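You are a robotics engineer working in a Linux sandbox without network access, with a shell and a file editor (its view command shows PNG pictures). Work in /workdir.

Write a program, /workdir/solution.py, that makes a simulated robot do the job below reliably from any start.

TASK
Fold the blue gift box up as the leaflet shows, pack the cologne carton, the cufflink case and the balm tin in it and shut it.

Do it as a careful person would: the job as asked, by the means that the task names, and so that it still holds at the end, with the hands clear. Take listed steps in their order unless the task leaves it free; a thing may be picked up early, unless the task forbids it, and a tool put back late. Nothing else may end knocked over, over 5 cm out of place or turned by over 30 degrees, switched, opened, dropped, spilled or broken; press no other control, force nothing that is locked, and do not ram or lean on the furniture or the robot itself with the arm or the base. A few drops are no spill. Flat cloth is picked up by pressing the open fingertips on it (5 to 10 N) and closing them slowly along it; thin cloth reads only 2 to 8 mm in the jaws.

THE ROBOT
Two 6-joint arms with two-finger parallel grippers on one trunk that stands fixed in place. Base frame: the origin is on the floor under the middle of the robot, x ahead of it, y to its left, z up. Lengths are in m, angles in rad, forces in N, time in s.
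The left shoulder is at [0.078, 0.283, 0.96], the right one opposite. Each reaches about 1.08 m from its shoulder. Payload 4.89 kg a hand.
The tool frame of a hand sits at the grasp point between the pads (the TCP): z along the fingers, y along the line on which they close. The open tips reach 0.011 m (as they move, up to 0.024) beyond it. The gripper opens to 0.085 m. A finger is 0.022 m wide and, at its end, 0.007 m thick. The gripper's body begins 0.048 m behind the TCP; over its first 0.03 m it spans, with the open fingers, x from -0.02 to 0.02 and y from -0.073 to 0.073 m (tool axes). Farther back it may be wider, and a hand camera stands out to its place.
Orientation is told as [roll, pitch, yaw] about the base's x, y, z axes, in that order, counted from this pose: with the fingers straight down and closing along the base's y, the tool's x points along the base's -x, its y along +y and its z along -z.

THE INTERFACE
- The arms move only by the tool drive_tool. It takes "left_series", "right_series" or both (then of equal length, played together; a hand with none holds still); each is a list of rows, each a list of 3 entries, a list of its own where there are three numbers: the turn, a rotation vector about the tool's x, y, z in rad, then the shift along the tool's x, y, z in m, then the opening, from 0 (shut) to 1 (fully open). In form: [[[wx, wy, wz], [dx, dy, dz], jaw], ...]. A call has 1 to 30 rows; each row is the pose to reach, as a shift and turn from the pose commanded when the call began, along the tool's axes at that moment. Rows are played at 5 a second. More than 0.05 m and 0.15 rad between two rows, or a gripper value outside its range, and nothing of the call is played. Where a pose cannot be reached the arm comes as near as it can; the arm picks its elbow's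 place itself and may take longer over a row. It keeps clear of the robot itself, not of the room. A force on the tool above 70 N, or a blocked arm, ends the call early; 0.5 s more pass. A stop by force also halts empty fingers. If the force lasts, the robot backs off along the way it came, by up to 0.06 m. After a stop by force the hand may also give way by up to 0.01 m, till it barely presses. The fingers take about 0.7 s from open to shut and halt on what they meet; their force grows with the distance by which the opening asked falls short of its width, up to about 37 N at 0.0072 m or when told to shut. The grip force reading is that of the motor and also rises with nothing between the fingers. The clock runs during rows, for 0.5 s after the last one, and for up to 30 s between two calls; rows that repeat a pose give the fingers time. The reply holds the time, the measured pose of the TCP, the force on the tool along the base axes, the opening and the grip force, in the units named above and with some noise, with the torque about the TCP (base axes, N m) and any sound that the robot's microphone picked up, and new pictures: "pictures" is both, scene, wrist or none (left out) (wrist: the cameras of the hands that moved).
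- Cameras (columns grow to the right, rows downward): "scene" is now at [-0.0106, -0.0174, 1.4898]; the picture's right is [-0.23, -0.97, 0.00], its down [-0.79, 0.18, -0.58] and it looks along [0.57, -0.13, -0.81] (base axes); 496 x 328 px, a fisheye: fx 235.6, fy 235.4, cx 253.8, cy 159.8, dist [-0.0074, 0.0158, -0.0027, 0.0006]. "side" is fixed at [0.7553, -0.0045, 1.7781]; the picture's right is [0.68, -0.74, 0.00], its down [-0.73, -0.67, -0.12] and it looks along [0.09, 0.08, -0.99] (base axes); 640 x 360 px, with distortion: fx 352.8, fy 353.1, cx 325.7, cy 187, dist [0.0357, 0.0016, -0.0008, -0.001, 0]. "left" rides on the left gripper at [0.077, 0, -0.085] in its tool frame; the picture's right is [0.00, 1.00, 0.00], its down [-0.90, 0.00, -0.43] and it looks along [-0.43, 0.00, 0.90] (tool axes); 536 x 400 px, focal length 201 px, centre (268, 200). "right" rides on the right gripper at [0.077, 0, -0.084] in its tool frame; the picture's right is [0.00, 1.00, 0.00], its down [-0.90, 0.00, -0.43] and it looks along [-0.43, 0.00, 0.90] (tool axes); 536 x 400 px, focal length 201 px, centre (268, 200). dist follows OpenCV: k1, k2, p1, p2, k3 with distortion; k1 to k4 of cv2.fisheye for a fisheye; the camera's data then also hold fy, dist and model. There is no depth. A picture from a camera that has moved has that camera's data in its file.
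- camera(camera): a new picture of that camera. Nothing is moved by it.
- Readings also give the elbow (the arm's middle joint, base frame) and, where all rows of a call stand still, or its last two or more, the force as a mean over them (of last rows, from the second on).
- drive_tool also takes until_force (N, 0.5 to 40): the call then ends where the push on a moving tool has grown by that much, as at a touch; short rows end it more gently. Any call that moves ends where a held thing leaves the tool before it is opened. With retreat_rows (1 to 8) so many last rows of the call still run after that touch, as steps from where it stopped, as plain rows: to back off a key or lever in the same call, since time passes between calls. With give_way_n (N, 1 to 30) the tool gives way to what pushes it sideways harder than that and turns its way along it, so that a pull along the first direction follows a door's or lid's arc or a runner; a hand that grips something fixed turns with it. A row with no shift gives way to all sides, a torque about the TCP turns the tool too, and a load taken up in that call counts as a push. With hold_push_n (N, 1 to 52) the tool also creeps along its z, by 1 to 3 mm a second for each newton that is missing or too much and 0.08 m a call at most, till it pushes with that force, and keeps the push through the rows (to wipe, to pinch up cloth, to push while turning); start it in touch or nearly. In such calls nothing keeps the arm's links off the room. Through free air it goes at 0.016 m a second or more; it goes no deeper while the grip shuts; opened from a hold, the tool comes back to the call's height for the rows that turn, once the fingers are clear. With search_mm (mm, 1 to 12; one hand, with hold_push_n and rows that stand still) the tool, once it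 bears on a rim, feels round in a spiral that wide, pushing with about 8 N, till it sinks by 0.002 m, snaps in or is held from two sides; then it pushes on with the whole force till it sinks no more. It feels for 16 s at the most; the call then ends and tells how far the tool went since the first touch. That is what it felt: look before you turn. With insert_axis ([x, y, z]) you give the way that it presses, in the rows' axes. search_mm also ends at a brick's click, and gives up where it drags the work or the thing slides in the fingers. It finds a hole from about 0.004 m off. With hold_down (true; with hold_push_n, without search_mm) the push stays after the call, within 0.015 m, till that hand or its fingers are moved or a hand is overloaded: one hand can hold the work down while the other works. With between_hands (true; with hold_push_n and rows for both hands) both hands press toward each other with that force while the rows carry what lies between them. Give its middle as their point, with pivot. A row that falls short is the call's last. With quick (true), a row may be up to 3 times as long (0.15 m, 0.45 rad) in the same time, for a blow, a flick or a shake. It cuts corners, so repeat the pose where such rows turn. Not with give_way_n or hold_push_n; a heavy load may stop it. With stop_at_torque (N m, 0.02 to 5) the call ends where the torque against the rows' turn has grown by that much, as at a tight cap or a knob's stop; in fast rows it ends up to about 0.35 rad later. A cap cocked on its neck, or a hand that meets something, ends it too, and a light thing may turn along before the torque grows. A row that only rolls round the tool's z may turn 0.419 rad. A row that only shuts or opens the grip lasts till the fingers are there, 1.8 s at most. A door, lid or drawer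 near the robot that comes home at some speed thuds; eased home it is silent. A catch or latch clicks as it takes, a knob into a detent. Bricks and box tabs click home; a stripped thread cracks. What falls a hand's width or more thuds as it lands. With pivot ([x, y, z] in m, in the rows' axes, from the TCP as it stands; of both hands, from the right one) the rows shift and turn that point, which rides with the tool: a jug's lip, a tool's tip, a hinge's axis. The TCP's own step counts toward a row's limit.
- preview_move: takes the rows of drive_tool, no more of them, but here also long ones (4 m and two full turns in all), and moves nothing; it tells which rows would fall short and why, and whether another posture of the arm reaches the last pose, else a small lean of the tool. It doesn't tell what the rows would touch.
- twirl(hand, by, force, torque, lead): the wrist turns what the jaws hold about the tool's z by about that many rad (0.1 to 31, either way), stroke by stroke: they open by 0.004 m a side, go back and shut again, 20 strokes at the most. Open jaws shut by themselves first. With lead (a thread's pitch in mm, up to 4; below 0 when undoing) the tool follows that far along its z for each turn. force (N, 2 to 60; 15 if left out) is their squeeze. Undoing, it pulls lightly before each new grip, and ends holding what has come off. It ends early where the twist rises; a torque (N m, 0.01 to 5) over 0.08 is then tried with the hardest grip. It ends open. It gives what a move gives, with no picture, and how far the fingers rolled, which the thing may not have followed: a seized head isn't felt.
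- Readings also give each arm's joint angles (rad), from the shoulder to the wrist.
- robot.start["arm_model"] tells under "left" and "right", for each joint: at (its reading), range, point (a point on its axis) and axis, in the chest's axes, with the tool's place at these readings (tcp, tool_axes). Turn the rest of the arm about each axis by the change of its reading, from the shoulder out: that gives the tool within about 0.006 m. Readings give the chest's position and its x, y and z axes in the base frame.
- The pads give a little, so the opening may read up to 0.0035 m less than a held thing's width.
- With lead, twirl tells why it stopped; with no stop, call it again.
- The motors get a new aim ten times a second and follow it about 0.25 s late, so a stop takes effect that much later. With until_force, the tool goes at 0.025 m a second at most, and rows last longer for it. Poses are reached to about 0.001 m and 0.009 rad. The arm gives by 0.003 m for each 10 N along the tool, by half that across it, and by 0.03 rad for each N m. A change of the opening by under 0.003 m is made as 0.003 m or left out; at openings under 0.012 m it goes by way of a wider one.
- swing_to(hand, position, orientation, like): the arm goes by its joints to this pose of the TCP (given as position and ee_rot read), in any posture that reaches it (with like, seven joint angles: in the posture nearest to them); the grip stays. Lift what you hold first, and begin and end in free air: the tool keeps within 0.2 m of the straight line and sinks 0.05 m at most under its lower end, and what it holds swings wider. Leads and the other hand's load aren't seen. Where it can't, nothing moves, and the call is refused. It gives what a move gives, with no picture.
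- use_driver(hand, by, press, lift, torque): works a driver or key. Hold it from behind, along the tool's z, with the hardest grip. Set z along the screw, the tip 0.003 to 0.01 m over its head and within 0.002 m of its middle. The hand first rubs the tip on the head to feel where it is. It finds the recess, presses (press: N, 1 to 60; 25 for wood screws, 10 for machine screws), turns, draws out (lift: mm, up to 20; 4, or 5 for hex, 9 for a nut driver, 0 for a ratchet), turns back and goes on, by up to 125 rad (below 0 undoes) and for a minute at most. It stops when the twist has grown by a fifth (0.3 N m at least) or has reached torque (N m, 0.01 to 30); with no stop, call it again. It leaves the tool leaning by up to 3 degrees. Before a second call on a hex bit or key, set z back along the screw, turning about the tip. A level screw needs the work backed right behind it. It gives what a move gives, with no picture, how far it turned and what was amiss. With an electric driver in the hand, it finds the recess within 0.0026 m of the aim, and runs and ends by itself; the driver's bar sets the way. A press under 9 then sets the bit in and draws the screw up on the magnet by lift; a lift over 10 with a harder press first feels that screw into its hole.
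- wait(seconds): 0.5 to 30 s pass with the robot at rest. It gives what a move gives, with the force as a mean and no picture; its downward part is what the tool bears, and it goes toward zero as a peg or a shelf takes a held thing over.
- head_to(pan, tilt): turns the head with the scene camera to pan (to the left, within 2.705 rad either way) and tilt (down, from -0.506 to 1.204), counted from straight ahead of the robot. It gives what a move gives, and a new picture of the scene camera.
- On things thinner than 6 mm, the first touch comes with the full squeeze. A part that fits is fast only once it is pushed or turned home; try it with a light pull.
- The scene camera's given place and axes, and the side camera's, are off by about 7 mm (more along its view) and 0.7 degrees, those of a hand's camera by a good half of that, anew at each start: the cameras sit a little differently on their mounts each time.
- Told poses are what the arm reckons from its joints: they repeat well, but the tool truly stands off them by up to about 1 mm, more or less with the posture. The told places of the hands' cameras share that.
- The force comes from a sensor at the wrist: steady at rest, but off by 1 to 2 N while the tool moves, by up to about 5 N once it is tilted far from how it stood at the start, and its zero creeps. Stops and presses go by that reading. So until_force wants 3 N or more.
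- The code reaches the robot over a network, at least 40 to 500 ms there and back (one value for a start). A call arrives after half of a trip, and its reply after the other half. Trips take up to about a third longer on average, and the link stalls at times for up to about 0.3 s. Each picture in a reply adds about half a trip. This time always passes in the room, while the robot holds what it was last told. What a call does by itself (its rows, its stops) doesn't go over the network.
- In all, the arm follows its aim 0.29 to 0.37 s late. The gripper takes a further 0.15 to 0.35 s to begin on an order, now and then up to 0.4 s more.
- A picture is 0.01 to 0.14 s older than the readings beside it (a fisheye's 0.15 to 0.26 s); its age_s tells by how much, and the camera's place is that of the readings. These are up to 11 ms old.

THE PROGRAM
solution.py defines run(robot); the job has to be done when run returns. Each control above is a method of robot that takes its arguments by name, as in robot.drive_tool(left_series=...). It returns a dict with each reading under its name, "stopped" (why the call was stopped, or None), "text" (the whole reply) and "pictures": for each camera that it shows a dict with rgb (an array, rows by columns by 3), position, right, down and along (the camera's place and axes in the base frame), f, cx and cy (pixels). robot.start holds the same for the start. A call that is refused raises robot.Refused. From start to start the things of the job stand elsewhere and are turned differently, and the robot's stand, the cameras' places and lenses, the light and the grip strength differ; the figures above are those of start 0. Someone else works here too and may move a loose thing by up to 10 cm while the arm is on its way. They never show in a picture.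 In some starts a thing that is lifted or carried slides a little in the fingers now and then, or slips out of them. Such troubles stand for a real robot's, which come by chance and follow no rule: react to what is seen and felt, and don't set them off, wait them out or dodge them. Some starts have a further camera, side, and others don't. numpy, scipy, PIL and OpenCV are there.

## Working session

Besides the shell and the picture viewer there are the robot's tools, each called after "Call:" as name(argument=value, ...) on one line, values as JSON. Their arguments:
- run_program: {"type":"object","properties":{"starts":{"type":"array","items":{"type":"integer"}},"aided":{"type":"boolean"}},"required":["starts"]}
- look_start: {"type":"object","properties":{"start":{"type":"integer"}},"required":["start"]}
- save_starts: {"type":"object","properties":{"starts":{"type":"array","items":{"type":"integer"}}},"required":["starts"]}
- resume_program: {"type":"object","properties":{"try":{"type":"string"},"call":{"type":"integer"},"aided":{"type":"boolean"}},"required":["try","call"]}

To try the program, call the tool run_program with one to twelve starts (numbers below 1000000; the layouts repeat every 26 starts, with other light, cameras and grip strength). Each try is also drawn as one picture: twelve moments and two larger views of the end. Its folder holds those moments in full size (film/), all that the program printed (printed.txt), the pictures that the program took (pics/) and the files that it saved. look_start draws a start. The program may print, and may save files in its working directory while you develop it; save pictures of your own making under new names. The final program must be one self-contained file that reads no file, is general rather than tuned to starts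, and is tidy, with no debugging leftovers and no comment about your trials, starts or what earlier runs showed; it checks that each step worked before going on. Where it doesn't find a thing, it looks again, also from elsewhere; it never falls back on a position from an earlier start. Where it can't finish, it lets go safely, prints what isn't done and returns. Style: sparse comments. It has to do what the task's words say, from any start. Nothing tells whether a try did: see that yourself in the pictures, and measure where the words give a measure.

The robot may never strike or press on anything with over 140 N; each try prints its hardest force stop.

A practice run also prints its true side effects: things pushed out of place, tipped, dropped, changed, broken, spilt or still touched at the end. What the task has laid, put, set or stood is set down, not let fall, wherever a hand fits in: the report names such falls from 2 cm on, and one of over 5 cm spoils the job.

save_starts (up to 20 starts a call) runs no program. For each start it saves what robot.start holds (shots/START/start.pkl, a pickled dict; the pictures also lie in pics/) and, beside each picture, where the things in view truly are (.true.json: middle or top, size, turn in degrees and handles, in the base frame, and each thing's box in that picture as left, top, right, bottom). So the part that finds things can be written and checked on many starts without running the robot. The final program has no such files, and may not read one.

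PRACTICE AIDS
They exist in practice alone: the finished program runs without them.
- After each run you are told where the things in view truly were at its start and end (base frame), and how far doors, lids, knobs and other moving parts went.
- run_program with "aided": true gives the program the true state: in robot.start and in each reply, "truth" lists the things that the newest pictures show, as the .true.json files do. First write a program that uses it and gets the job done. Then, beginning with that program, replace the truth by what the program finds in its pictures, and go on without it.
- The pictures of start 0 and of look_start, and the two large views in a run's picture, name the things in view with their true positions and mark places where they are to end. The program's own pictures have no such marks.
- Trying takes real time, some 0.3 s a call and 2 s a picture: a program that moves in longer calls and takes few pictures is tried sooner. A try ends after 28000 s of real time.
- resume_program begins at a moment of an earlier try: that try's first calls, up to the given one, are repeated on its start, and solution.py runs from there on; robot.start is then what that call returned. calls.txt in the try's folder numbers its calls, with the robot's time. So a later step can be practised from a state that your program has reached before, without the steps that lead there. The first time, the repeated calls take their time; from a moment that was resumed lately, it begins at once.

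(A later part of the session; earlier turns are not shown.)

```bash
cd /workdir && ls . src dev && wc -l src/[a-g]_*.py
```

```text
.:
__pycache__
dev
pics
runs
shots
solution.py
src
start0
v

dev:
a.py
blank.pkl
core.py
data.py
dry
e1.py
e2.py
ed.py
fake.py
kin.py
ld.py
lg
m.py
mk.sh
plan.py
prev.pkl
r.py
raw
rooms.pkl
rs
sheet.py
t1.py
t10.py
t11.py
t2.py
t3.py
t4.py
t5.py
t9.py
x.py
x_aided_all.py

src:
a_base.py
b_box.py
c_see.py
d_plan.py
e_job.py
f_do.py
fin
g_run.py
m.py
mk
r.py
t_survey.py
z_dev.py
  268 src/a_base.py
  159 src/b_box.py
  286 src/c_see.py
  314 src/d_plan.py
  280 src/e_job.py
  475 src/f_do.py
   10 src/g_run.py
 1792 total
```

```bash
cd /workdir && cat src/a_base.py src/b_box.py
```

```text
"""Folds the blue gift box as its leaflet shows, packs the three gifts and shuts the lid."""
import itertools

import cv2
import numpy as np
from scipy.optimize import least_squares, minimize
from scipy.spatial import cKDTree
from scipy.spatial.transform import Rotation

LEFT, RIGHT = HANDS = ('left', 'right')
OTHER = {LEFT: RIGHT, RIGHT: LEFT}
OUTWARD = {LEFT: 1, RIGHT: -1}
EX, EY, EZ = np.eye(3)
FULL_OPENING = .085
rad = np.radians


class Trouble(Exception):
    """A step did not go as it should."""


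class NoRoom(Trouble):
    """A move was not begun."""


def rot(vector):
    return Rotation.from_rotvec(vector).as_matrix()


def unit(v):
    return v / np.maximum(np.linalg.norm(v, axis=-1, keepdims=True), 1e-9)


def sin(degrees):
    return np.sin(rad(degrees))


def cos(degrees):
    return np.cos(rad(degrees))


def wrap(angle, period=2 * np.pi):
    return (angle + period / 2) % period - period / 2


def turned(xy, angle):
    x, y = np.moveaxis(np.asarray(xy, float), -1, 0)
    return np.stack([x * np.cos(angle) - y * np.sin(angle), x * np.sin(angle) + y * np.cos(angle)], -1)


# A place is [x, y, z, yaw]: a level frame, such as that of the box.
# A pose is [fingertip x, y, z, lean toward x, lean toward y, heading, opening].
# At heading 0 the hand's camera is on the -x side and the jaws close along y.

def pose(tip, lean=(0, 0), heading=0, opening=0.):
    return np.r_[tip, rad(lean), rad(heading), opening]


def points_at(place, points):
    points = np.asarray(points, float)
    return np.concatenate([turned(points[..., :2], place[3]), points[..., 2:]], -1) + place[:points.shape[-1]]


def points_in(place, points):
    points = np.asarray(points, float) - place[:np.shape(points)[-1]]
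    return np.concatenate([turned(points[..., :2], -place[3]), points[..., 2:]], -1)


def poses_at(place, poses):
    poses = np.array(poses, float)
    poses[..., :3] = points_at(place, poses[..., :3])
    poses[..., 3:5] = turned(poses[..., 3:5], place[3])
    poses[..., 5] += place[3]
    return poses


def shifted(at, by=0., opening=None):
    return np.r_[at[:3] + by, at[3:6], at[6] if opening is None else opening]


def tool_axes(poses):
    zero = np.zeros_like(poses[..., 0])
    tilt = rot(np.stack([-poses[..., 4], poses[..., 3], zero], -1))
    return tilt @ rot(np.stack([zero, zero, poses[..., 5]], -1)) * [-1, 1, -1]


def finger_reach(opening):
    return np.interp(opening / FULL_OPENING, [0, .25, .5, .75, 1], [.024, .0235, .0215, .0175, .011])


def tool_frame(poses):
    axes = tool_axes(poses)
    return poses[..., :3] - axes[..., 2] * finger_reach(poses[..., 6])[..., None], axes


def steps_through(keys, pace=.04):
    rows = [np.asarray(keys[0], float)]
    for key in keys[1:]:
        d = key - rows[-1]
        turn = np.linalg.norm(d[3:5]) + abs(d[5])
        count = int(max(1, np.ceil((np.linalg.norm(d[:3]) + .024 * turn) / pace - 1e-6), np.ceil(turn / .14)))
        rows += list(np.linspace(rows[-1], key, count + 1)[1:])
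    return np.array(rows[1:])


def shoulder_of(hand):
    """Where the arm's first two axes cross."""
    return np.array([.06, .42 * OUTWARD[hand], .96])


class Arm:
    """An arm in its elbow-up posture, covered with balls."""
    UPPER, FORE, OFFSET, WRIST, TOOL = .425, .392, .134, .1, .242
    LINKS = [(.055, 6), (.062, 3), (.042, 8), (.043, 4), (.043, 3), (.043, 2)]
    # x, y, z in the tool frame, radius, share of the opening added to y, share of the fingers' reach added to z
    HAND = np.array(
        [(0, 0, z, .041, 0, 0) for z in (-.085, -.115, -.145, -.18)]
        + [(.081, 0, -.095, .029, 0, 0), (.055, 0, -.12, .02, 0, 0), (-.042, 0, -.12, .02, 0, 0)]
        + [(0, s * y, z, r, s * wide, long) for y, z, r, wide, long in [
            (.047, -.066, .019, .125, 0), (.036, -.068, .017, .275, 1), (.016, -.05, .017, .5, 1),
            (.003, -.028, .011, .5, 1), (.002, -.01, .01, .5, 1)] for s in (-1, 1)])
    RADII = np.r_[np.repeat(*zip(*LINKS)), HAND[:, 3]]

    def __init__(self, hand, poses):
        poses = np.atleast_2d(poses)
        tcp, axes = tool_frame(poses)
        along = axes[..., 2]
        shoulder = shoulder_of(hand)
        flange = tcp - along * self.TOOL
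        x, y, _ = (flange - shoulder).T
        pan = np.arctan2(y, x) + OUTWARD[hand] * np.arcsin(np.minimum(1, self.OFFSET / np.hypot(x, y)))
        out = np.c_[np.cos(pan), np.sin(pan), 0 * pan]
        side = np.cross(EZ, out)
        inward = -OUTWARD[hand] * side
        pitch_axis = np.cross(along, side)
        bend = np.linalg.norm(pitch_axis, axis=1)
        pitch_axis = unit(pitch_axis)
        wrist = flange - self.WRIST * pitch_axis
        fore_end = wrist - .127 * inward
        u, v = ((fore_end - shoulder) * out).sum(1), fore_end[:, 2] - shoulder[2]
        span = np.hypot(u, v)
        lift = np.arctan2(v, u) + np.arccos(np.clip(
            (self.UPPER ** 2 + span ** 2 - self.FORE ** 2) / (2 * self.UPPER * span), -1, 1))
        elbow = shoulder + self.UPPER * (out * np.cos(lift)[:, None] + EZ * np.sin(lift)[:, None])
        roll = np.arctan2((np.cross(axes[..., 0], pitch_axis) * along).sum(1), -(axes[..., 0] * pitch_axis).sum(1))
        self.slack = np.min([self.UPPER + self.FORE - .008 - span, span - .25, (bend - .35) * .2,
                             (2.95 - abs(roll)) * .1, (3.2 - abs(poses[:, 5] - pan)) * .1], 0)
        links = [(shoulder + .138 * inward, elbow + .138 * inward), (elbow, elbow + .14 * inward),
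                 (elbow, fore_end), (fore_end - .02 * inward, wrist), (wrist - .01 * pitch_axis, flange),
                 (flange - .02 * along, flange + .03 * along)]
        opening = poses[:, 6, None]
        hand_balls = np.stack([self.HAND[:, 0] + 0 * opening, self.HAND[:, 1] + self.HAND[:, 4] * opening,
                               self.HAND[:, 2] + self.HAND[:, 5] * finger_reach(opening)], -1)
        self.balls = np.concatenate([np.linspace(a, b, n, axis=1) for (a, b), (_, n) in zip(links, self.LINKS)]
                                    + [tcp[:, None] + hand_balls @ axes.transpose(0, 2, 1)], 1)

    def gap_to_arm(self, other):
        a, b = self.balls, other.balls
        square = (a * a).sum(2)[:, :, None] + (b * b).sum(2)[:, None] - 2 * a @ b.transpose(0, 2, 1)
        return (np.sqrt(np.maximum(square, 0)) - self.RADII[:, None] - self.RADII).min((1, 2))

    def gap_to_things(self, things):
        if things is None:
            return np.ones(len(self.balls))
        return (things.query(self.balls, distance_upper_bound=.11)[0] - self.RADII).min(1).clip(max=.048)

    def gap_to_table(self, height):
        return (self.balls[:, :-4, 2] - self.RADII[:-4]).min(1) - height


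class Rig:
    """Moves the hands through poses and keeps track of what they were last told."""

    def __init__(self, robot):
        self.robot = robot
        self.reading = robot.start
        self.pose = {}
        self.obstacles = None
        self.clicks = 0
        for hand in HANDS:
            self.pose[hand] = self.measured(hand, min(FULL_OPENING, self.width(hand)))

    def width(self, hand):
        return self.reading[hand + '_grip_width']

    def force(self, hand):
        return np.array(self.reading.get(hand + '_mean force', self.reading[hand + '_contact_force']))

    def measured(self, hand, opening=None):
        opening = self.pose[hand][6] if opening is None else opening
        turn = Rotation.from_euler('xyz', self.reading[hand + '_ee_rot']).as_matrix()
        up = turn[:, 2]
        lean = unit(up[:2]) * np.arccos(min(1., up[2]))
        level = rot([lean[1], -lean[0], 0]) @ turn
        before = self.pose[hand][5] if hand in self.pose else 0
        heading = before + wrap(np.arctan2(level[1, 0], level[0, 0]) - before)
        return np.r_[self.reading[hand + '_position'] - up * finger_reach(opening), lean, heading, opening]

    def room(self, hand, rows):
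        """The least margin of reach, to the other arm and to the obstacles over these poses."""
        arm = Arm(hand, rows)
        other = Arm(OTHER[hand], self.pose[OTHER[hand]])
        return np.min([arm.slack + .01, arm.gap_to_arm(other), arm.gap_to_things(self.obstacles)], 0)

    def move(self, hand, *keys, pace=.04, still=0, **options):
        """Goes through the keys; False if the call was stopped before their end."""
        rows = steps_through([self.pose[hand], *keys], pace)
        room = self.room(hand, np.vstack([self.pose[hand], rows]))
        if room.min() < min(0, room[0]) - .004:
            raise Trouble(f'the {hand} arm has no room for its move')
        return self.play(hand, np.vstack([rows] + [rows[-1]] * still), **options)

    def play(self, hand, rows, carrying=False, **options):
        while len(rows):
            part, rows = rows[:30], rows[30:]
            here, axes = tool_frame(self.pose[hand])
            tcps, turns = tool_frame(part)
            series = [[turn.tolist(), shift.tolist(), float(np.clip(opening / FULL_OPENING, 0, 1))]
                      for turn, shift, opening in
                      zip(Rotation.from_matrix(axes.T @ turns).as_rotvec(), (tcps - here) @ axes, part[:, 6])]
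            self.note(self.robot.drive_tool(**{hand + '_series': series}, **options))
            self.pose[hand] = part[-1].copy()
            now, load = self.measured(hand), np.linalg.norm(self.force(hand))
            off = now - self.pose[hand]
            if self.reading['stopped']:
                other, held = OTHER[hand], self.pose[OTHER[hand]]
                self.pose = {hand: now, other: self.measured(other)}
                if carrying or not self.lost():
                    return False
                if np.linalg.norm(held[:3] - self.pose[other][:3]) > .002:
                    self.play(other, np.array([held] * 2))
                nearest = np.linalg.norm(part[:, :3] - now[:3], axis=1).argmin()
                rows = np.vstack([steps_through([now, part[nearest]]), part[nearest + 1:], rows])
            elif np.linalg.norm(off[:3]) > .005 + .0008 * load or np.linalg.norm(off[3:6]) > .08:
                self.pose[hand] = now
                return False
        return True

    def lost(self):
        return bool(self.reading['stopped']) and 'left the tool' in self.reading['text']

    def must(self, hand, *keys, **options):
        if not self.move(hand, *keys, **options):
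            raise Trouble(f'the {hand} hand was held up on its way')

    def feel(self, hand, way, force, limit, free=None):
        """Creeps that way till the hand pushes with about that force; gives the push that it came to."""
        free = self.force(hand) if free is None else free
        while True:
            push = (free - self.force(hand)) @ way
            if push > .8 * force or limit < 1e-4:
                return push
            step = min(limit, max(.001, (force - max(push, 0)) * .0003))
            self.must(hand, shifted(self.pose[hand], way * step), still=2)
            limit -= step

    def settle(self, hand):
        """In free air, takes the measured pose for the commanded one if they have drifted apart."""
        off = self.measured(hand) - self.pose[hand]
        if np.linalg.norm(off[:3]) > .0015 or np.linalg.norm(off[3:6]) > .015:
            self.pose[hand] += off

    def wait(self, seconds):
        self.note(self.robot.wait(seconds=seconds))

    def note(self, reading):
        self.reading = reading
        self.clicks += sum(line.count('click') for line in reading['text'].split('\n') if line.startswith('heard'))


CARD = .003
HINGE = CARD / 2
SIDE_X, WALL_Y, EAR_Y, WING_X, LID_Y, FLAP_Y = .0914, .064, .0606, .087, .1171, .2349


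def rectangle(x0, x1, y0, y1):
    return [(x0, y0), (x1, y0), (x1, y1), (x0, y1)]


def blank_panels():
    """For each panel: its parent, a point of its crease, its way out from there and its outline, in mm."""
    panels = {
        'base': (None, (0, 64), (0, -1), rectangle(-91.4, 91.4, -64, 64)),
        'front': ('base', (0, -64), (0, -1), rectangle(-93, 93, -117.2, -64)),
        'top': ('front', (0, -117.2), (0, -1), rectangle(-89, 89, -124, -117.2)),
        'inner': ('top', (0, -124), (0, -1), [(-86, -174.9), (86, -174.9), (88, -124), (-88, -124)]),
        'back': ('base', (0, 64), (0, 1), rectangle(-91.5, 91.5, 64, 117.1)),
        'lid': ('back', (0, 117.1), (0, 1), rectangle(-88, 88, 117.1, 234.9)),
        'flap': ('lid', (0, 234.9), (0, 1), [(-82, 234.9), (82, 234.9), (71, 279.5), (-71, 279.5)])}
    ear = np.array([(95, 60.6), (142.5, 60.6), (142.5, 101), (132.5, 120.6), (95, 120.6)])
    wing = np.array([(87, 124.5), (95, 126), (104, 130.5), (114, 141), (123, 156), (131.8, 173), (131.8, 211),
                     (87, 228)])
    for s in (-1, 1):
        panels['side', s] = ('base', (s * 91.4, 0), (s, 0), rectangle(s * 91.4, s * 144.3, -60.8, 60.8))
        panels['wing', s] = ('lid', (s * 87, 0), (s, 0), wing * [s, 1])
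        for end in (-1, 1):
            panels['ear', s, end] = (('side', s), (0, end * 60.6), (0, end), ear * [s, end])
    return panels


def prism(outline, height, corners=8):
    outline = [np.array(p, float) for p in outline]
    while len(outline) < corners:
        k = np.argmax(np.linalg.norm(np.roll(outline, -1, 0) - outline, axis=1))
        outline.insert(k + 1, (outline[k] + outline[(k + 1) % len(outline)]) / 2)
    return np.array([[(*p, z) for p in outline] for z in (0, height)])


class Thing:
    """Convex prisms at a place. Its paint is what its colour map reads on their bottoms, tops and sides."""
    paint = (1, 1, 1)

    def __init__(self, name, colour, prisms):
        self.name, self.colour, self.own = name, colour, np.array(prisms)
        self.place = None
        self.angles = {}

    def looks(self, which, face):
        return np.array([*self.paint, 0.])[face.clip(max=2)]

    def shape(self, angles):
        return self.own

    def prisms(self, place=None, angles=None):
        return points_at(self.place if place is None else place, self.shape({**self.angles, **(angles or {})}))

    def cloud(self, place=None, angles=None, spacing=.012):
        """Points all over the upper faces and round the lower outlines."""
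        points = []
        for low, high in self.prisms(place, angles):
            middle = high.mean(0)
            rings = int(np.linalg.norm(high - middle, axis=1).max() / spacing) + 2
            for ring in [low] + [middle + (high - middle) * share for share in np.linspace(0, 1, rings)]:
                for a, b in zip(ring, np.roll(ring, -1, 0)):
                    points.append(np.linspace(a, b, int(np.linalg.norm(b - a) / spacing) + 1, endpoint=False))
        return np.vstack(points)


class Box(Thing):
    """Angles are in degrees from flat. That of the base tilts the tray and leaves the back wall where it is."""
    PANELS = blank_panels()

    def __init__(self):
        super().__init__('box', 'blue', [prism(np.array(p[3]) / 1000, CARD) for p in self.PANELS.values()])
        self.angles = dict.fromkeys(self.PANELS, 0.)
        outlines = (self.own[:, 0, :, :2] * 1000).astype(np.float32)
        creased = [[sum(cv2.pointPolygonTest(other, middle, True) > -.5 for other in outlines) > 1
                    for middle in (outline + np.roll(outline, -1, 0)) / 2] for outline in outlines]
        self.paint = np.c_[np.ones((len(outlines), 2)), creased, np.zeros(len(outlines))]

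    def looks(self, which, face):
        """Faces and creases are blue, cut edges are not."""
        return self.paint[which, face]

    def shape(self, angles):
        angles = {**angles, 'back': angles['back'] + angles['base']}
        axes = np.array([(way[1], -way[0], 0) for _, _, way, _ in self.PANELS.values()])
        turns = rot(axes * rad([angles[name] for name in self.PANELS])[:, None])
        frames, prisms = {None: (np.eye(3), np.zeros(3))}, []
        for (name, (parent, crease, _, _)), own, turn in zip(self.PANELS.items(), self.own, turns):
            crease = np.array([crease[0] / 1000, crease[1] / 1000, HINGE])
            above, shift = frames[parent]
            frames[name] = above @ turn, shift + above @ (crease - turn @ crease)
            prisms.append(own @ frames[name][0].T + frames[name][1])
        return np.array(prisms)

    def parts(self, names):
        """Marks these panels and all that hangs on them."""
        marked = {None: False}
        for name, (parent, *_) in self.PANELS.items():
            marked[name] = name in names or marked[parent]
        return np.array([marked[name] for name in self.PANELS])


class Gift(Thing):
    """Lies with its length along its own x."""

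    def __init__(self, name, colour, size, paint=(1, 1, 1), round_=False):
        self.round, self.paint, self.set_down = round_, paint, True
        super().__init__(name, colour, [])
        self.lay(size)

    def lay(self, size):
        self.size = self.length, self.width, self.height = size
        outline = (turned([self.width / 2, 0], np.arange(16) * np.pi / 8) if self.round
                   else rectangle(-self.length / 2, self.length / 2, -self.width / 2, self.width / 2))
        self.own = prism(outline, self.height, 4)[None]

    def across(self, heading):
        """Its size between jaws that stand at this heading."""
        return self.width if abs(np.cos(heading - self.place[3])) > .7 else self.length

    def lays(self):
        """The sizes and turns that it may be mistaken for: it can also lie on its narrow side."""
        if self.round:
            return [(self.size, 0)]
        return [(self.size, 0), (self.size, np.pi / 2), ((self.length, self.height, self.width), 0)]


class Leaflet(Thing):
    """A sheet that leans back along its own y from its foot at the origin."""
    WIDTH, DEPTH, HEIGHT = .42, .193, .265
    paint = (1, 1, 0)

    def __init__(self):
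        sheet = prism(rectangle(-self.WIDTH / 2, self.WIDTH / 2, 0, np.hypot(self.DEPTH, self.HEIGHT)), .001, 4)
        super().__init__('leaflet', 'white', [sheet @ rot(EX * np.arctan2(self.HEIGHT, self.DEPTH)).T])


def cast(prisms, origin, rays):
    """For each ray: how far it goes, which prism it meets, and on which face: bottom 0, top 1, then the sides."""
    far, which, face = np.full(len(rays), np.inf), np.full(len(rays), -1), np.full(len(rays), -1)
    for index, (low, high) in enumerate(prisms):
        middle = (low + high).mean(0) / 2
        size, distance = np.linalg.norm(high - middle, axis=1).max(), np.linalg.norm(middle - origin)
        near = np.flatnonzero(rays @ (middle - origin) > np.sqrt(max(0, distance ** 2 - size ** 2)) - 1e-3)
        up = unit(high[0] - low[0])
        normals = np.vstack([-up, up, unit(np.cross(np.roll(low, -1, 0) - low, up))])
        anchors = np.vstack([low[0], high[0], low])
        normals *= np.sign(((anchors - middle) * normals).sum(1))[:, None]
        slope = rays[near] @ normals.T + 1e-12
        reach = ((anchors - origin) * normals).sum(1) / slope
        entry = np.where(slope < 0, reach, 0)
        first = entry.max(1)
        hit = (first < np.where(slope > 0, reach, np.inf).min(1)) & (first < far[near])
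        far[near[hit]], which[near[hit]], face[near[hit]] = first[hit], index, entry[hit].argmax(1)
    return far, which, face
```

```bash
cd /workdir && cat src/c_see.py
```

```text
def ramp(value, low, high):
    return np.clip((value - low) / (high - low), 0, 1)


def sample(image, pixels, outside=0.):
    flat = np.nan_to_num(pixels).astype(np.float32).reshape(-1, 2)
    padded = np.resize(flat, (len(flat) // 512 + 1, 512, 2))
    values = cv2.remap(image, padded, None, cv2.INTER_LINEAR, borderValue=outside)
    return values.reshape(-1)[:len(flat)].reshape(pixels.shape[:-1])


def grid_about(centre, half, cell):
    """Level points, with y growing by rows and x by columns."""
    steps = np.arange(-round(half / cell), round(half / cell) + 1) * cell
    x, y = np.meshgrid(steps, steps)
    return np.stack([x, y, 0 * x], -1) + centre[:3]


class Camera:
    """What has been learnt of a camera: the error of its mount and how it sees the table's colour."""

    def __init__(self):
        self.mount = np.zeros(6)
        self.wood = np.array([.22, .28])


class View:
    def __init__(self, camera, picture, poses):
        self.camera, self.picture = camera, picture
        self.told_axes = np.array([picture[k] for k in ('right', 'down', 'along')]).T
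        self.told_axes = Rotation.from_matrix(self.told_axes).as_matrix()
        self.focal = np.array([picture['f'], picture.get('fy', picture['f'])])
        self.centre = np.array([picture['cx'], picture['cy']])
        self.off_axis = np.linspace(0, 1.45, 600)
        self.radius = np.tan(self.off_axis)
        if picture.get('model') == 'fisheye':
            self.radius = self.off_axis * np.polyval(np.r_[np.array(picture['dist'])[::-1], 1], self.off_axis ** 2)
        self.logs = np.log(picture['rgb'].astype(np.float32) + 8)
        self.maps = {}
        height, width = self.logs.shape[:2]
        self.coarse_rays = self.rays(np.stack(np.meshgrid(np.arange(1.5, width, 4), np.arange(1.5, height, 4)), -1))
        self.clear = np.ones((height, width), np.float32)
        for hand in HANDS:
            to_ball = Arm(hand, poses[hand]).balls[0] - self.position
            square = (to_ball ** 2).sum(1) - (Arm.RADII * 1.15) ** 2
            self.hide((self.coarse_rays @ to_ball[square > 0].T > np.sqrt(square[square > 0])).any(-1))

    def hide(self, coarse):
        mask = cv2.dilate(coarse.reshape(self.coarse_rays.shape[:2]).astype(np.float32), np.ones((3, 3)))
        self.clear *= 1 - cv2.resize(mask, self.clear.shape[::-1], interpolation=cv2.INTER_NEAREST)

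    def hide_behind(self, thing):
        self.hide(cast(thing.prisms(), self.position, self.coarse_rays.reshape(-1, 3))[2] >= 0)

    @property
    def position(self):
        return self.picture['position'] + self.told_axes @ self.camera.mount[:3]

    @property
    def axes(self):
        return self.told_axes @ rot(self.camera.mount[3:])

    def project(self, points):
        q = (points - self.position) @ self.axes
        angle = np.arctan2(np.hypot(q[..., 0], q[..., 1]), q[..., 2])
        return unit(q[..., :2]) * np.interp(angle, self.off_axis, self.radius, right=99)[..., None] * self.focal \
            + self.centre

    def rays(self, pixels):
        q = (pixels - self.centre) / self.focal
        angle = np.interp(np.linalg.norm(q, axis=-1), self.radius, self.off_axis)[..., None]
        return np.concatenate([unit(q) * np.sin(angle), np.cos(angle)], -1) @ self.axes.T

    def sees(self, pixels):
        return sample(self.clear, pixels) > .99

    def learn_colours(self, blue_points):
        pixels = self.project(blue_points)
        pixels = pixels[self.sees(pixels)]
        if len(pixels) > 50:
            r, g, b = (sample(self.logs[..., k], pixels) for k in range(3))
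            self.camera.wood = np.array([np.median(r - g) + .56, np.median(g - b) + .6])
            self.maps.clear()

    def map(self, colour):
        """About 1 on that colour and 0 on the table."""
        if not self.maps:
            r, g, b = np.moveaxis(self.logs, -1, 0)
            warm, yellow = r - g - self.camera.wood[0], g - b - self.camera.wood[1]
            blue = -(warm + yellow) / 1.16
            around = cv2.medianBlur(self.picture['rgb'][::4, ::4, 1].copy(), 21).astype(np.float32)
            bright = g - np.log(cv2.resize(around, g.shape[::-1]) + 8)
            tint = warm - yellow
            pale = ramp(blue, .08, .22) * ramp(blue, .75, .55) * ramp(abs(tint), .3, .18)
            self.maps = {
                'blue': blue, 'red': ramp(tint, .05, .65), 'green': ramp(-tint, .03, .42),
                'cream': np.maximum(pale * ramp(bright, -.05, .25), .6 * ramp(-tint, .1, .25)),
                'white': ramp(blue, .1, .35) * ramp(blue, .85, .65) * ramp(g - np.median(g), -.3, .1),
                'wood': ramp(abs(blue), .17, .07) * ramp(abs(tint), .16, .08) * ramp(g - np.median(g), -.6, -.3)}
            self.maps = {name: image.astype(np.float32) for name, image in self.maps.items()}
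        return self.maps[colour]


def search(thing, views, centre, half, yaws, cell, allowed=None):
    """The place near the centre where the pictures best show the thing's faces and none of its colour round them."""
    own = thing.shape(thing.angles)
    middles = own[:, 1].mean(1, keepdims=True)
    shares = np.linspace(0, 1, 2 + 48 // own[:, 1, :, 0].size, endpoint=False)
    border = np.concatenate([own[:, 1] + (np.roll(own[:, 1], -1, 1) - own[:, 1]) * k for k in shares], 1)
    out = unit(border - middles)
    inner = np.concatenate([border - 1.5 * cell * out, (border + middles)[:, ::3] / 2], 1).reshape(-1, 3)
    outer = (border + 2.5 * cell * out).reshape(-1, 3)
    points = np.vstack([inner[::len(inner) // 150 + 1], outer])
    inside = np.arange(len(points)) < len(points) - len(outer)
    rim, size = int(np.linalg.norm(points[:, :2], axis=1).max() / cell) + 2, 2 * round(half / cell) + 1
    grid = grid_about(centre, (size // 2 + rim) * cell, cell)
    scores = np.zeros((len(yaws), size, size), np.float32)
    level = .7 if thing.colour == 'blue' else .5
    for view in views:
        evidence = (2 * ramp(view.map(thing.colour), level - .2, level + .2) - 1) * view.clear
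        layers = {}
        for score, yaw in zip(scores, yaws):
            place = np.r_[centre[:3], yaw]
            spots = points_at(place, points)
            looks = thing.looks(*cast(thing.prisms(place), view.position, unit(spots - view.position))[1:])
            cells = np.round((spots - centre[:3]) / cell).astype(int)
            for sign, chosen in ((1, inside & (looks == 1)), (-1, ~inside & (looks == 0))):
                for i, j, k in cells[chosen & (looks == 1).any()]:
                    if k not in layers:
                        layers[k] = sample(evidence, view.project(grid + EZ * k * cell))
                    score += layers[k][rim + j:rim + j + size, rim + i:rim + i + size] * float(sign / 2 / chosen.sum())
    spots = grid[rim:-rim, rim:-rim]
    if allowed:
        scores[:, ~allowed(spots)] = -1
    best = np.unravel_index(scores.argmax(), scores.shape)
    return np.r_[spots[best[1:]], yaws[best[0]]], scores.max()


class Edges:
    """Points on the thing's edges that should show in a view, and where across them the picture has these edges."""
    ACROSS = np.arange(-3.75, 4, .5)
    BLUR = np.exp(-((ACROSS[:, None] - ACROSS) / 1.1) ** 2)
    BLUR /= BLUR.sum(0)

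    def __init__(self, thing, view, reach, angles=None, parts=None):
        self.view = view
        prisms = thing.prisms(angles=angles)
        index = np.arange(prisms.size // 3).reshape(prisms.shape[:3])
        index = index if parts is None else index[parts]
        a, b = np.r_[index.ravel(), index[:, 0].ravel()], np.r_[np.roll(index, -1, 2).ravel(), index[:, 1].ravel()]
        corners = prisms.reshape(-1, 3)
        spacing = 3 * np.linalg.norm(thing.place[:3] - view.position) / view.focal[0]
        counts = np.round(np.linalg.norm(corners[a] - corners[b], axis=1) / spacing).astype(int)
        self.a, self.b = np.repeat(a, counts), np.repeat(b, counts)
        self.share = np.concatenate([(np.arange(n) + .5) / max(n, 1) for n in counts])[:, None]
        points = self.points(prisms)
        pixels = view.project(points)
        along = unit(view.project(points + .001 * unit(corners[self.b] - corners[self.a])) - pixels)
        normal = along[:, ::-1] * [1, -1]

        def across(offsets):
            return pixels[keep, None] + normal[keep, None] * np.array(offsets)[:, None]

        keep = np.arange(len(points))
        keep = keep[view.sees(across([-4, 0, 4])).all(1)]
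        far, *hits = cast(prisms, view.position, view.rays(across([-.25, .25])).reshape(-1, 3))
        nearest = far.reshape(-1, 2).min(1) - np.linalg.norm(points[keep] - view.position, axis=1)
        keep = keep[(np.ptp(thing.looks(*hits).reshape(-1, 2), axis=1) > .5) & (nearest > -.006)]
        _, *hits = cast(prisms, view.position, view.rays(across(self.ACROSS)).reshape(-1, 3))
        model = thing.looks(*hits).reshape(-1, len(self.ACROSS)) @ self.BLUR
        model -= model.mean(1, keepdims=True)
        shifts = np.arange(-reach - .5, reach + .6, .5)
        line = across(np.arange(shifts[0] + self.ACROSS[0], shifts[-1] + self.ACROSS[-1] + .1, .5))
        seen = np.mean([sample(view.map(thing.colour), line + k * along[keep, None]) for k in (-1, 0, 1)], 0)
        seen = np.lib.stride_tricks.sliding_window_view(seen, len(self.ACROSS), axis=1)
        match = 1 - (seen - model[:, None]).var(2) / model.var(1, keepdims=True)
        rows = np.arange(len(keep))
        peak = 1 + (match - .15 * abs(shifts) / reach)[:, 1:-1].argmax(1)
        before, top, after = (match[rows, peak + k] for k in (-1, 0, 1))
        shift = shifts[peak] + .5 * np.clip((after - before) / np.maximum(4 * top - 2 * before - 2 * after, 1e-6), -1, 1)
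        good = (top > .45) & (seen[rows, peak].max(1) > (.75 if thing.colour == 'blue' else .5))
        strong = model.std(1) > .17
        self.expected, self.found = strong.sum(), (good & strong).sum()
        good &= strong
        keep = keep[good]
        self.a, self.b, self.share, self.normal = self.a[keep], self.b[keep], self.share[keep], normal[keep]
        self.pixels = pixels[keep] + self.normal * shift[good, None]

    def points(self, prisms):
        corners = prisms.reshape(-1, 3)
        return corners[self.a] + (corners[self.b] - corners[self.a]) * self.share

    def misfit(self, prisms):
        return ((self.view.project(self.points(prisms)) - self.pixels) * self.normal).sum(1)


def fit(thing, views, angles=(), height=False, cameras=(), reaches=(8, 4, 2), still=False):
    """Moves the thing, the named creases and the cameras' mounts onto the edges; gives the share of edges found."""
    spread = np.r_[.03, .03, .03 if height else 1e-6, .3, [12] * len(angles), ([.004] * 3 + [.007] * 3) * len(cameras)]
    spread[:4] *= 1e-5 if still else 1
    prior = np.r_[thing.place, [thing.angles[name] for name in angles], np.zeros(6 * len(cameras))]

    def apply(x):
        values = prior + x * spread
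        thing.place = values[:4]
        thing.angles.update(zip(angles, values[4:]))
        for camera, mount in zip(cameras, values[4 + len(angles):].reshape(-1, 6)):
            camera.mount = mount

    def cost(x):
        apply(x)
        prisms = thing.prisms()
        off = np.concatenate([each.misfit(prisms) for each in edges]) / (reach / 3)
        return np.r_[np.sign(off) * np.sqrt(np.log1p(off ** 2)), x]

    x = np.r_[np.zeros(4 + len(angles)), np.ravel([camera.mount for camera in cameras])] / spread
    for reach in reaches:
        edges = [Edges(thing, view, reach) for view in views]
        x = least_squares(cost, x, ftol=1e-4, max_nfev=15).x
        apply(x)
    edges = [Edges(thing, view, 1.5) for view in views]
    return sum(each.found for each in edges) / max(20, sum(each.expected for each in edges))


def scan(box, views, panel):
    """Sets the crease to the angle at which most of the panel's edges are found."""
    def support(angle):
        edges = [Edges(box, view, 2.5, {panel: angle}, box.parts([panel])) for view in views]
        return sum(1.6 * each.found - .6 * each.expected for each in edges) - .03 * abs(angle - box.angles[panel])

    box.angles[panel] = max(np.arange(0., 126, 4), key=support)


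def find_blank(box, views):
    tries = [search(box, views, np.array([.7, 0, height]), .55, rad(np.arange(0, 360, 6)), .01)
             for height in np.arange(.62, .87, .04)]
    box.place, score = max(tries, key=lambda each: each[1])
    if score < .45:
        return False
    box.place = search(box, views, box.place, .05, box.place[3] + rad(np.arange(-6, 7, 2)), .004)[0]
    for view in views:
        view.learn_colours(box.cloud())
    return fit(box, views, height=True, reaches=(4, 3, 2)) > .5


class Table:
    """The rectangle that takes in the most wood and the least else."""

    def __init__(self, views, box):
        cell, half = .008, 90
        grid = grid_about(box.place, half * cell, cell)
        votes = 0
        for view in views:
            card = cv2.dilate(np.float32(sample(view.map('blue'), view.project(grid)) > .75), np.ones((3, 3)))
            votes = votes + sample((2 * view.map('wood') - 1) * view.clear, view.project(grid)) * (1 - card)
        votes = votes.clip(-.6, 1) * (np.linalg.norm(grid - box.place[:3], axis=2) < half * cell)
        best = -np.inf
        for yaw in rad(np.arange(0, 90, 1.)):
            place = np.r_[box.place[:3], yaw]
            turned_grid = points_at(place, grid_about(np.zeros(3), half * cell, cell))
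            sums = cv2.integral(sample(votes, (turned_grid - grid[0, 0])[..., :2] / cell))
            limits = [[half - 15, half + 15], [half - 15, half + 15]]
            for axis in (0, 1) * 3:
                low, high = limits[1 - axis]
                profile = sums[high] - sums[low] if axis == 0 else sums[:, high] - sums[:, low]
                limits[axis] = [profile[:half].argmin(), half + profile[half:].argmax()]
            score = profile[limits[1][1]] - profile[limits[1][0]]
            if score > best:
                best, self.place, self.limits = score, place, (np.array(limits) - half - .5) * cell
        self.wood = best * cell ** 2

    def depth(self, points):
        """How far inside the edges these points lie."""
        local = points_in(self.place, np.asarray(points)[..., :2])
        return np.minimum(local - self.limits[:, 0], self.limits[:, 1] - local).min(-1)


def find_leaflet(leaflet, views, centre):
    def beside_wood(spots):
        wood = np.max([sample(view.map('wood') * view.clear, view.project(spots)) for view in views], 0)
        return cv2.blur(wood, (9, 9)) > .2

    leaflet.place, score = search(leaflet, views, centre, .7, rad(np.arange(0, 360, 4)), .009, beside_wood)
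    return score > .3 and fit(leaflet, views, reaches=(10, 5, 3)) > .4
```

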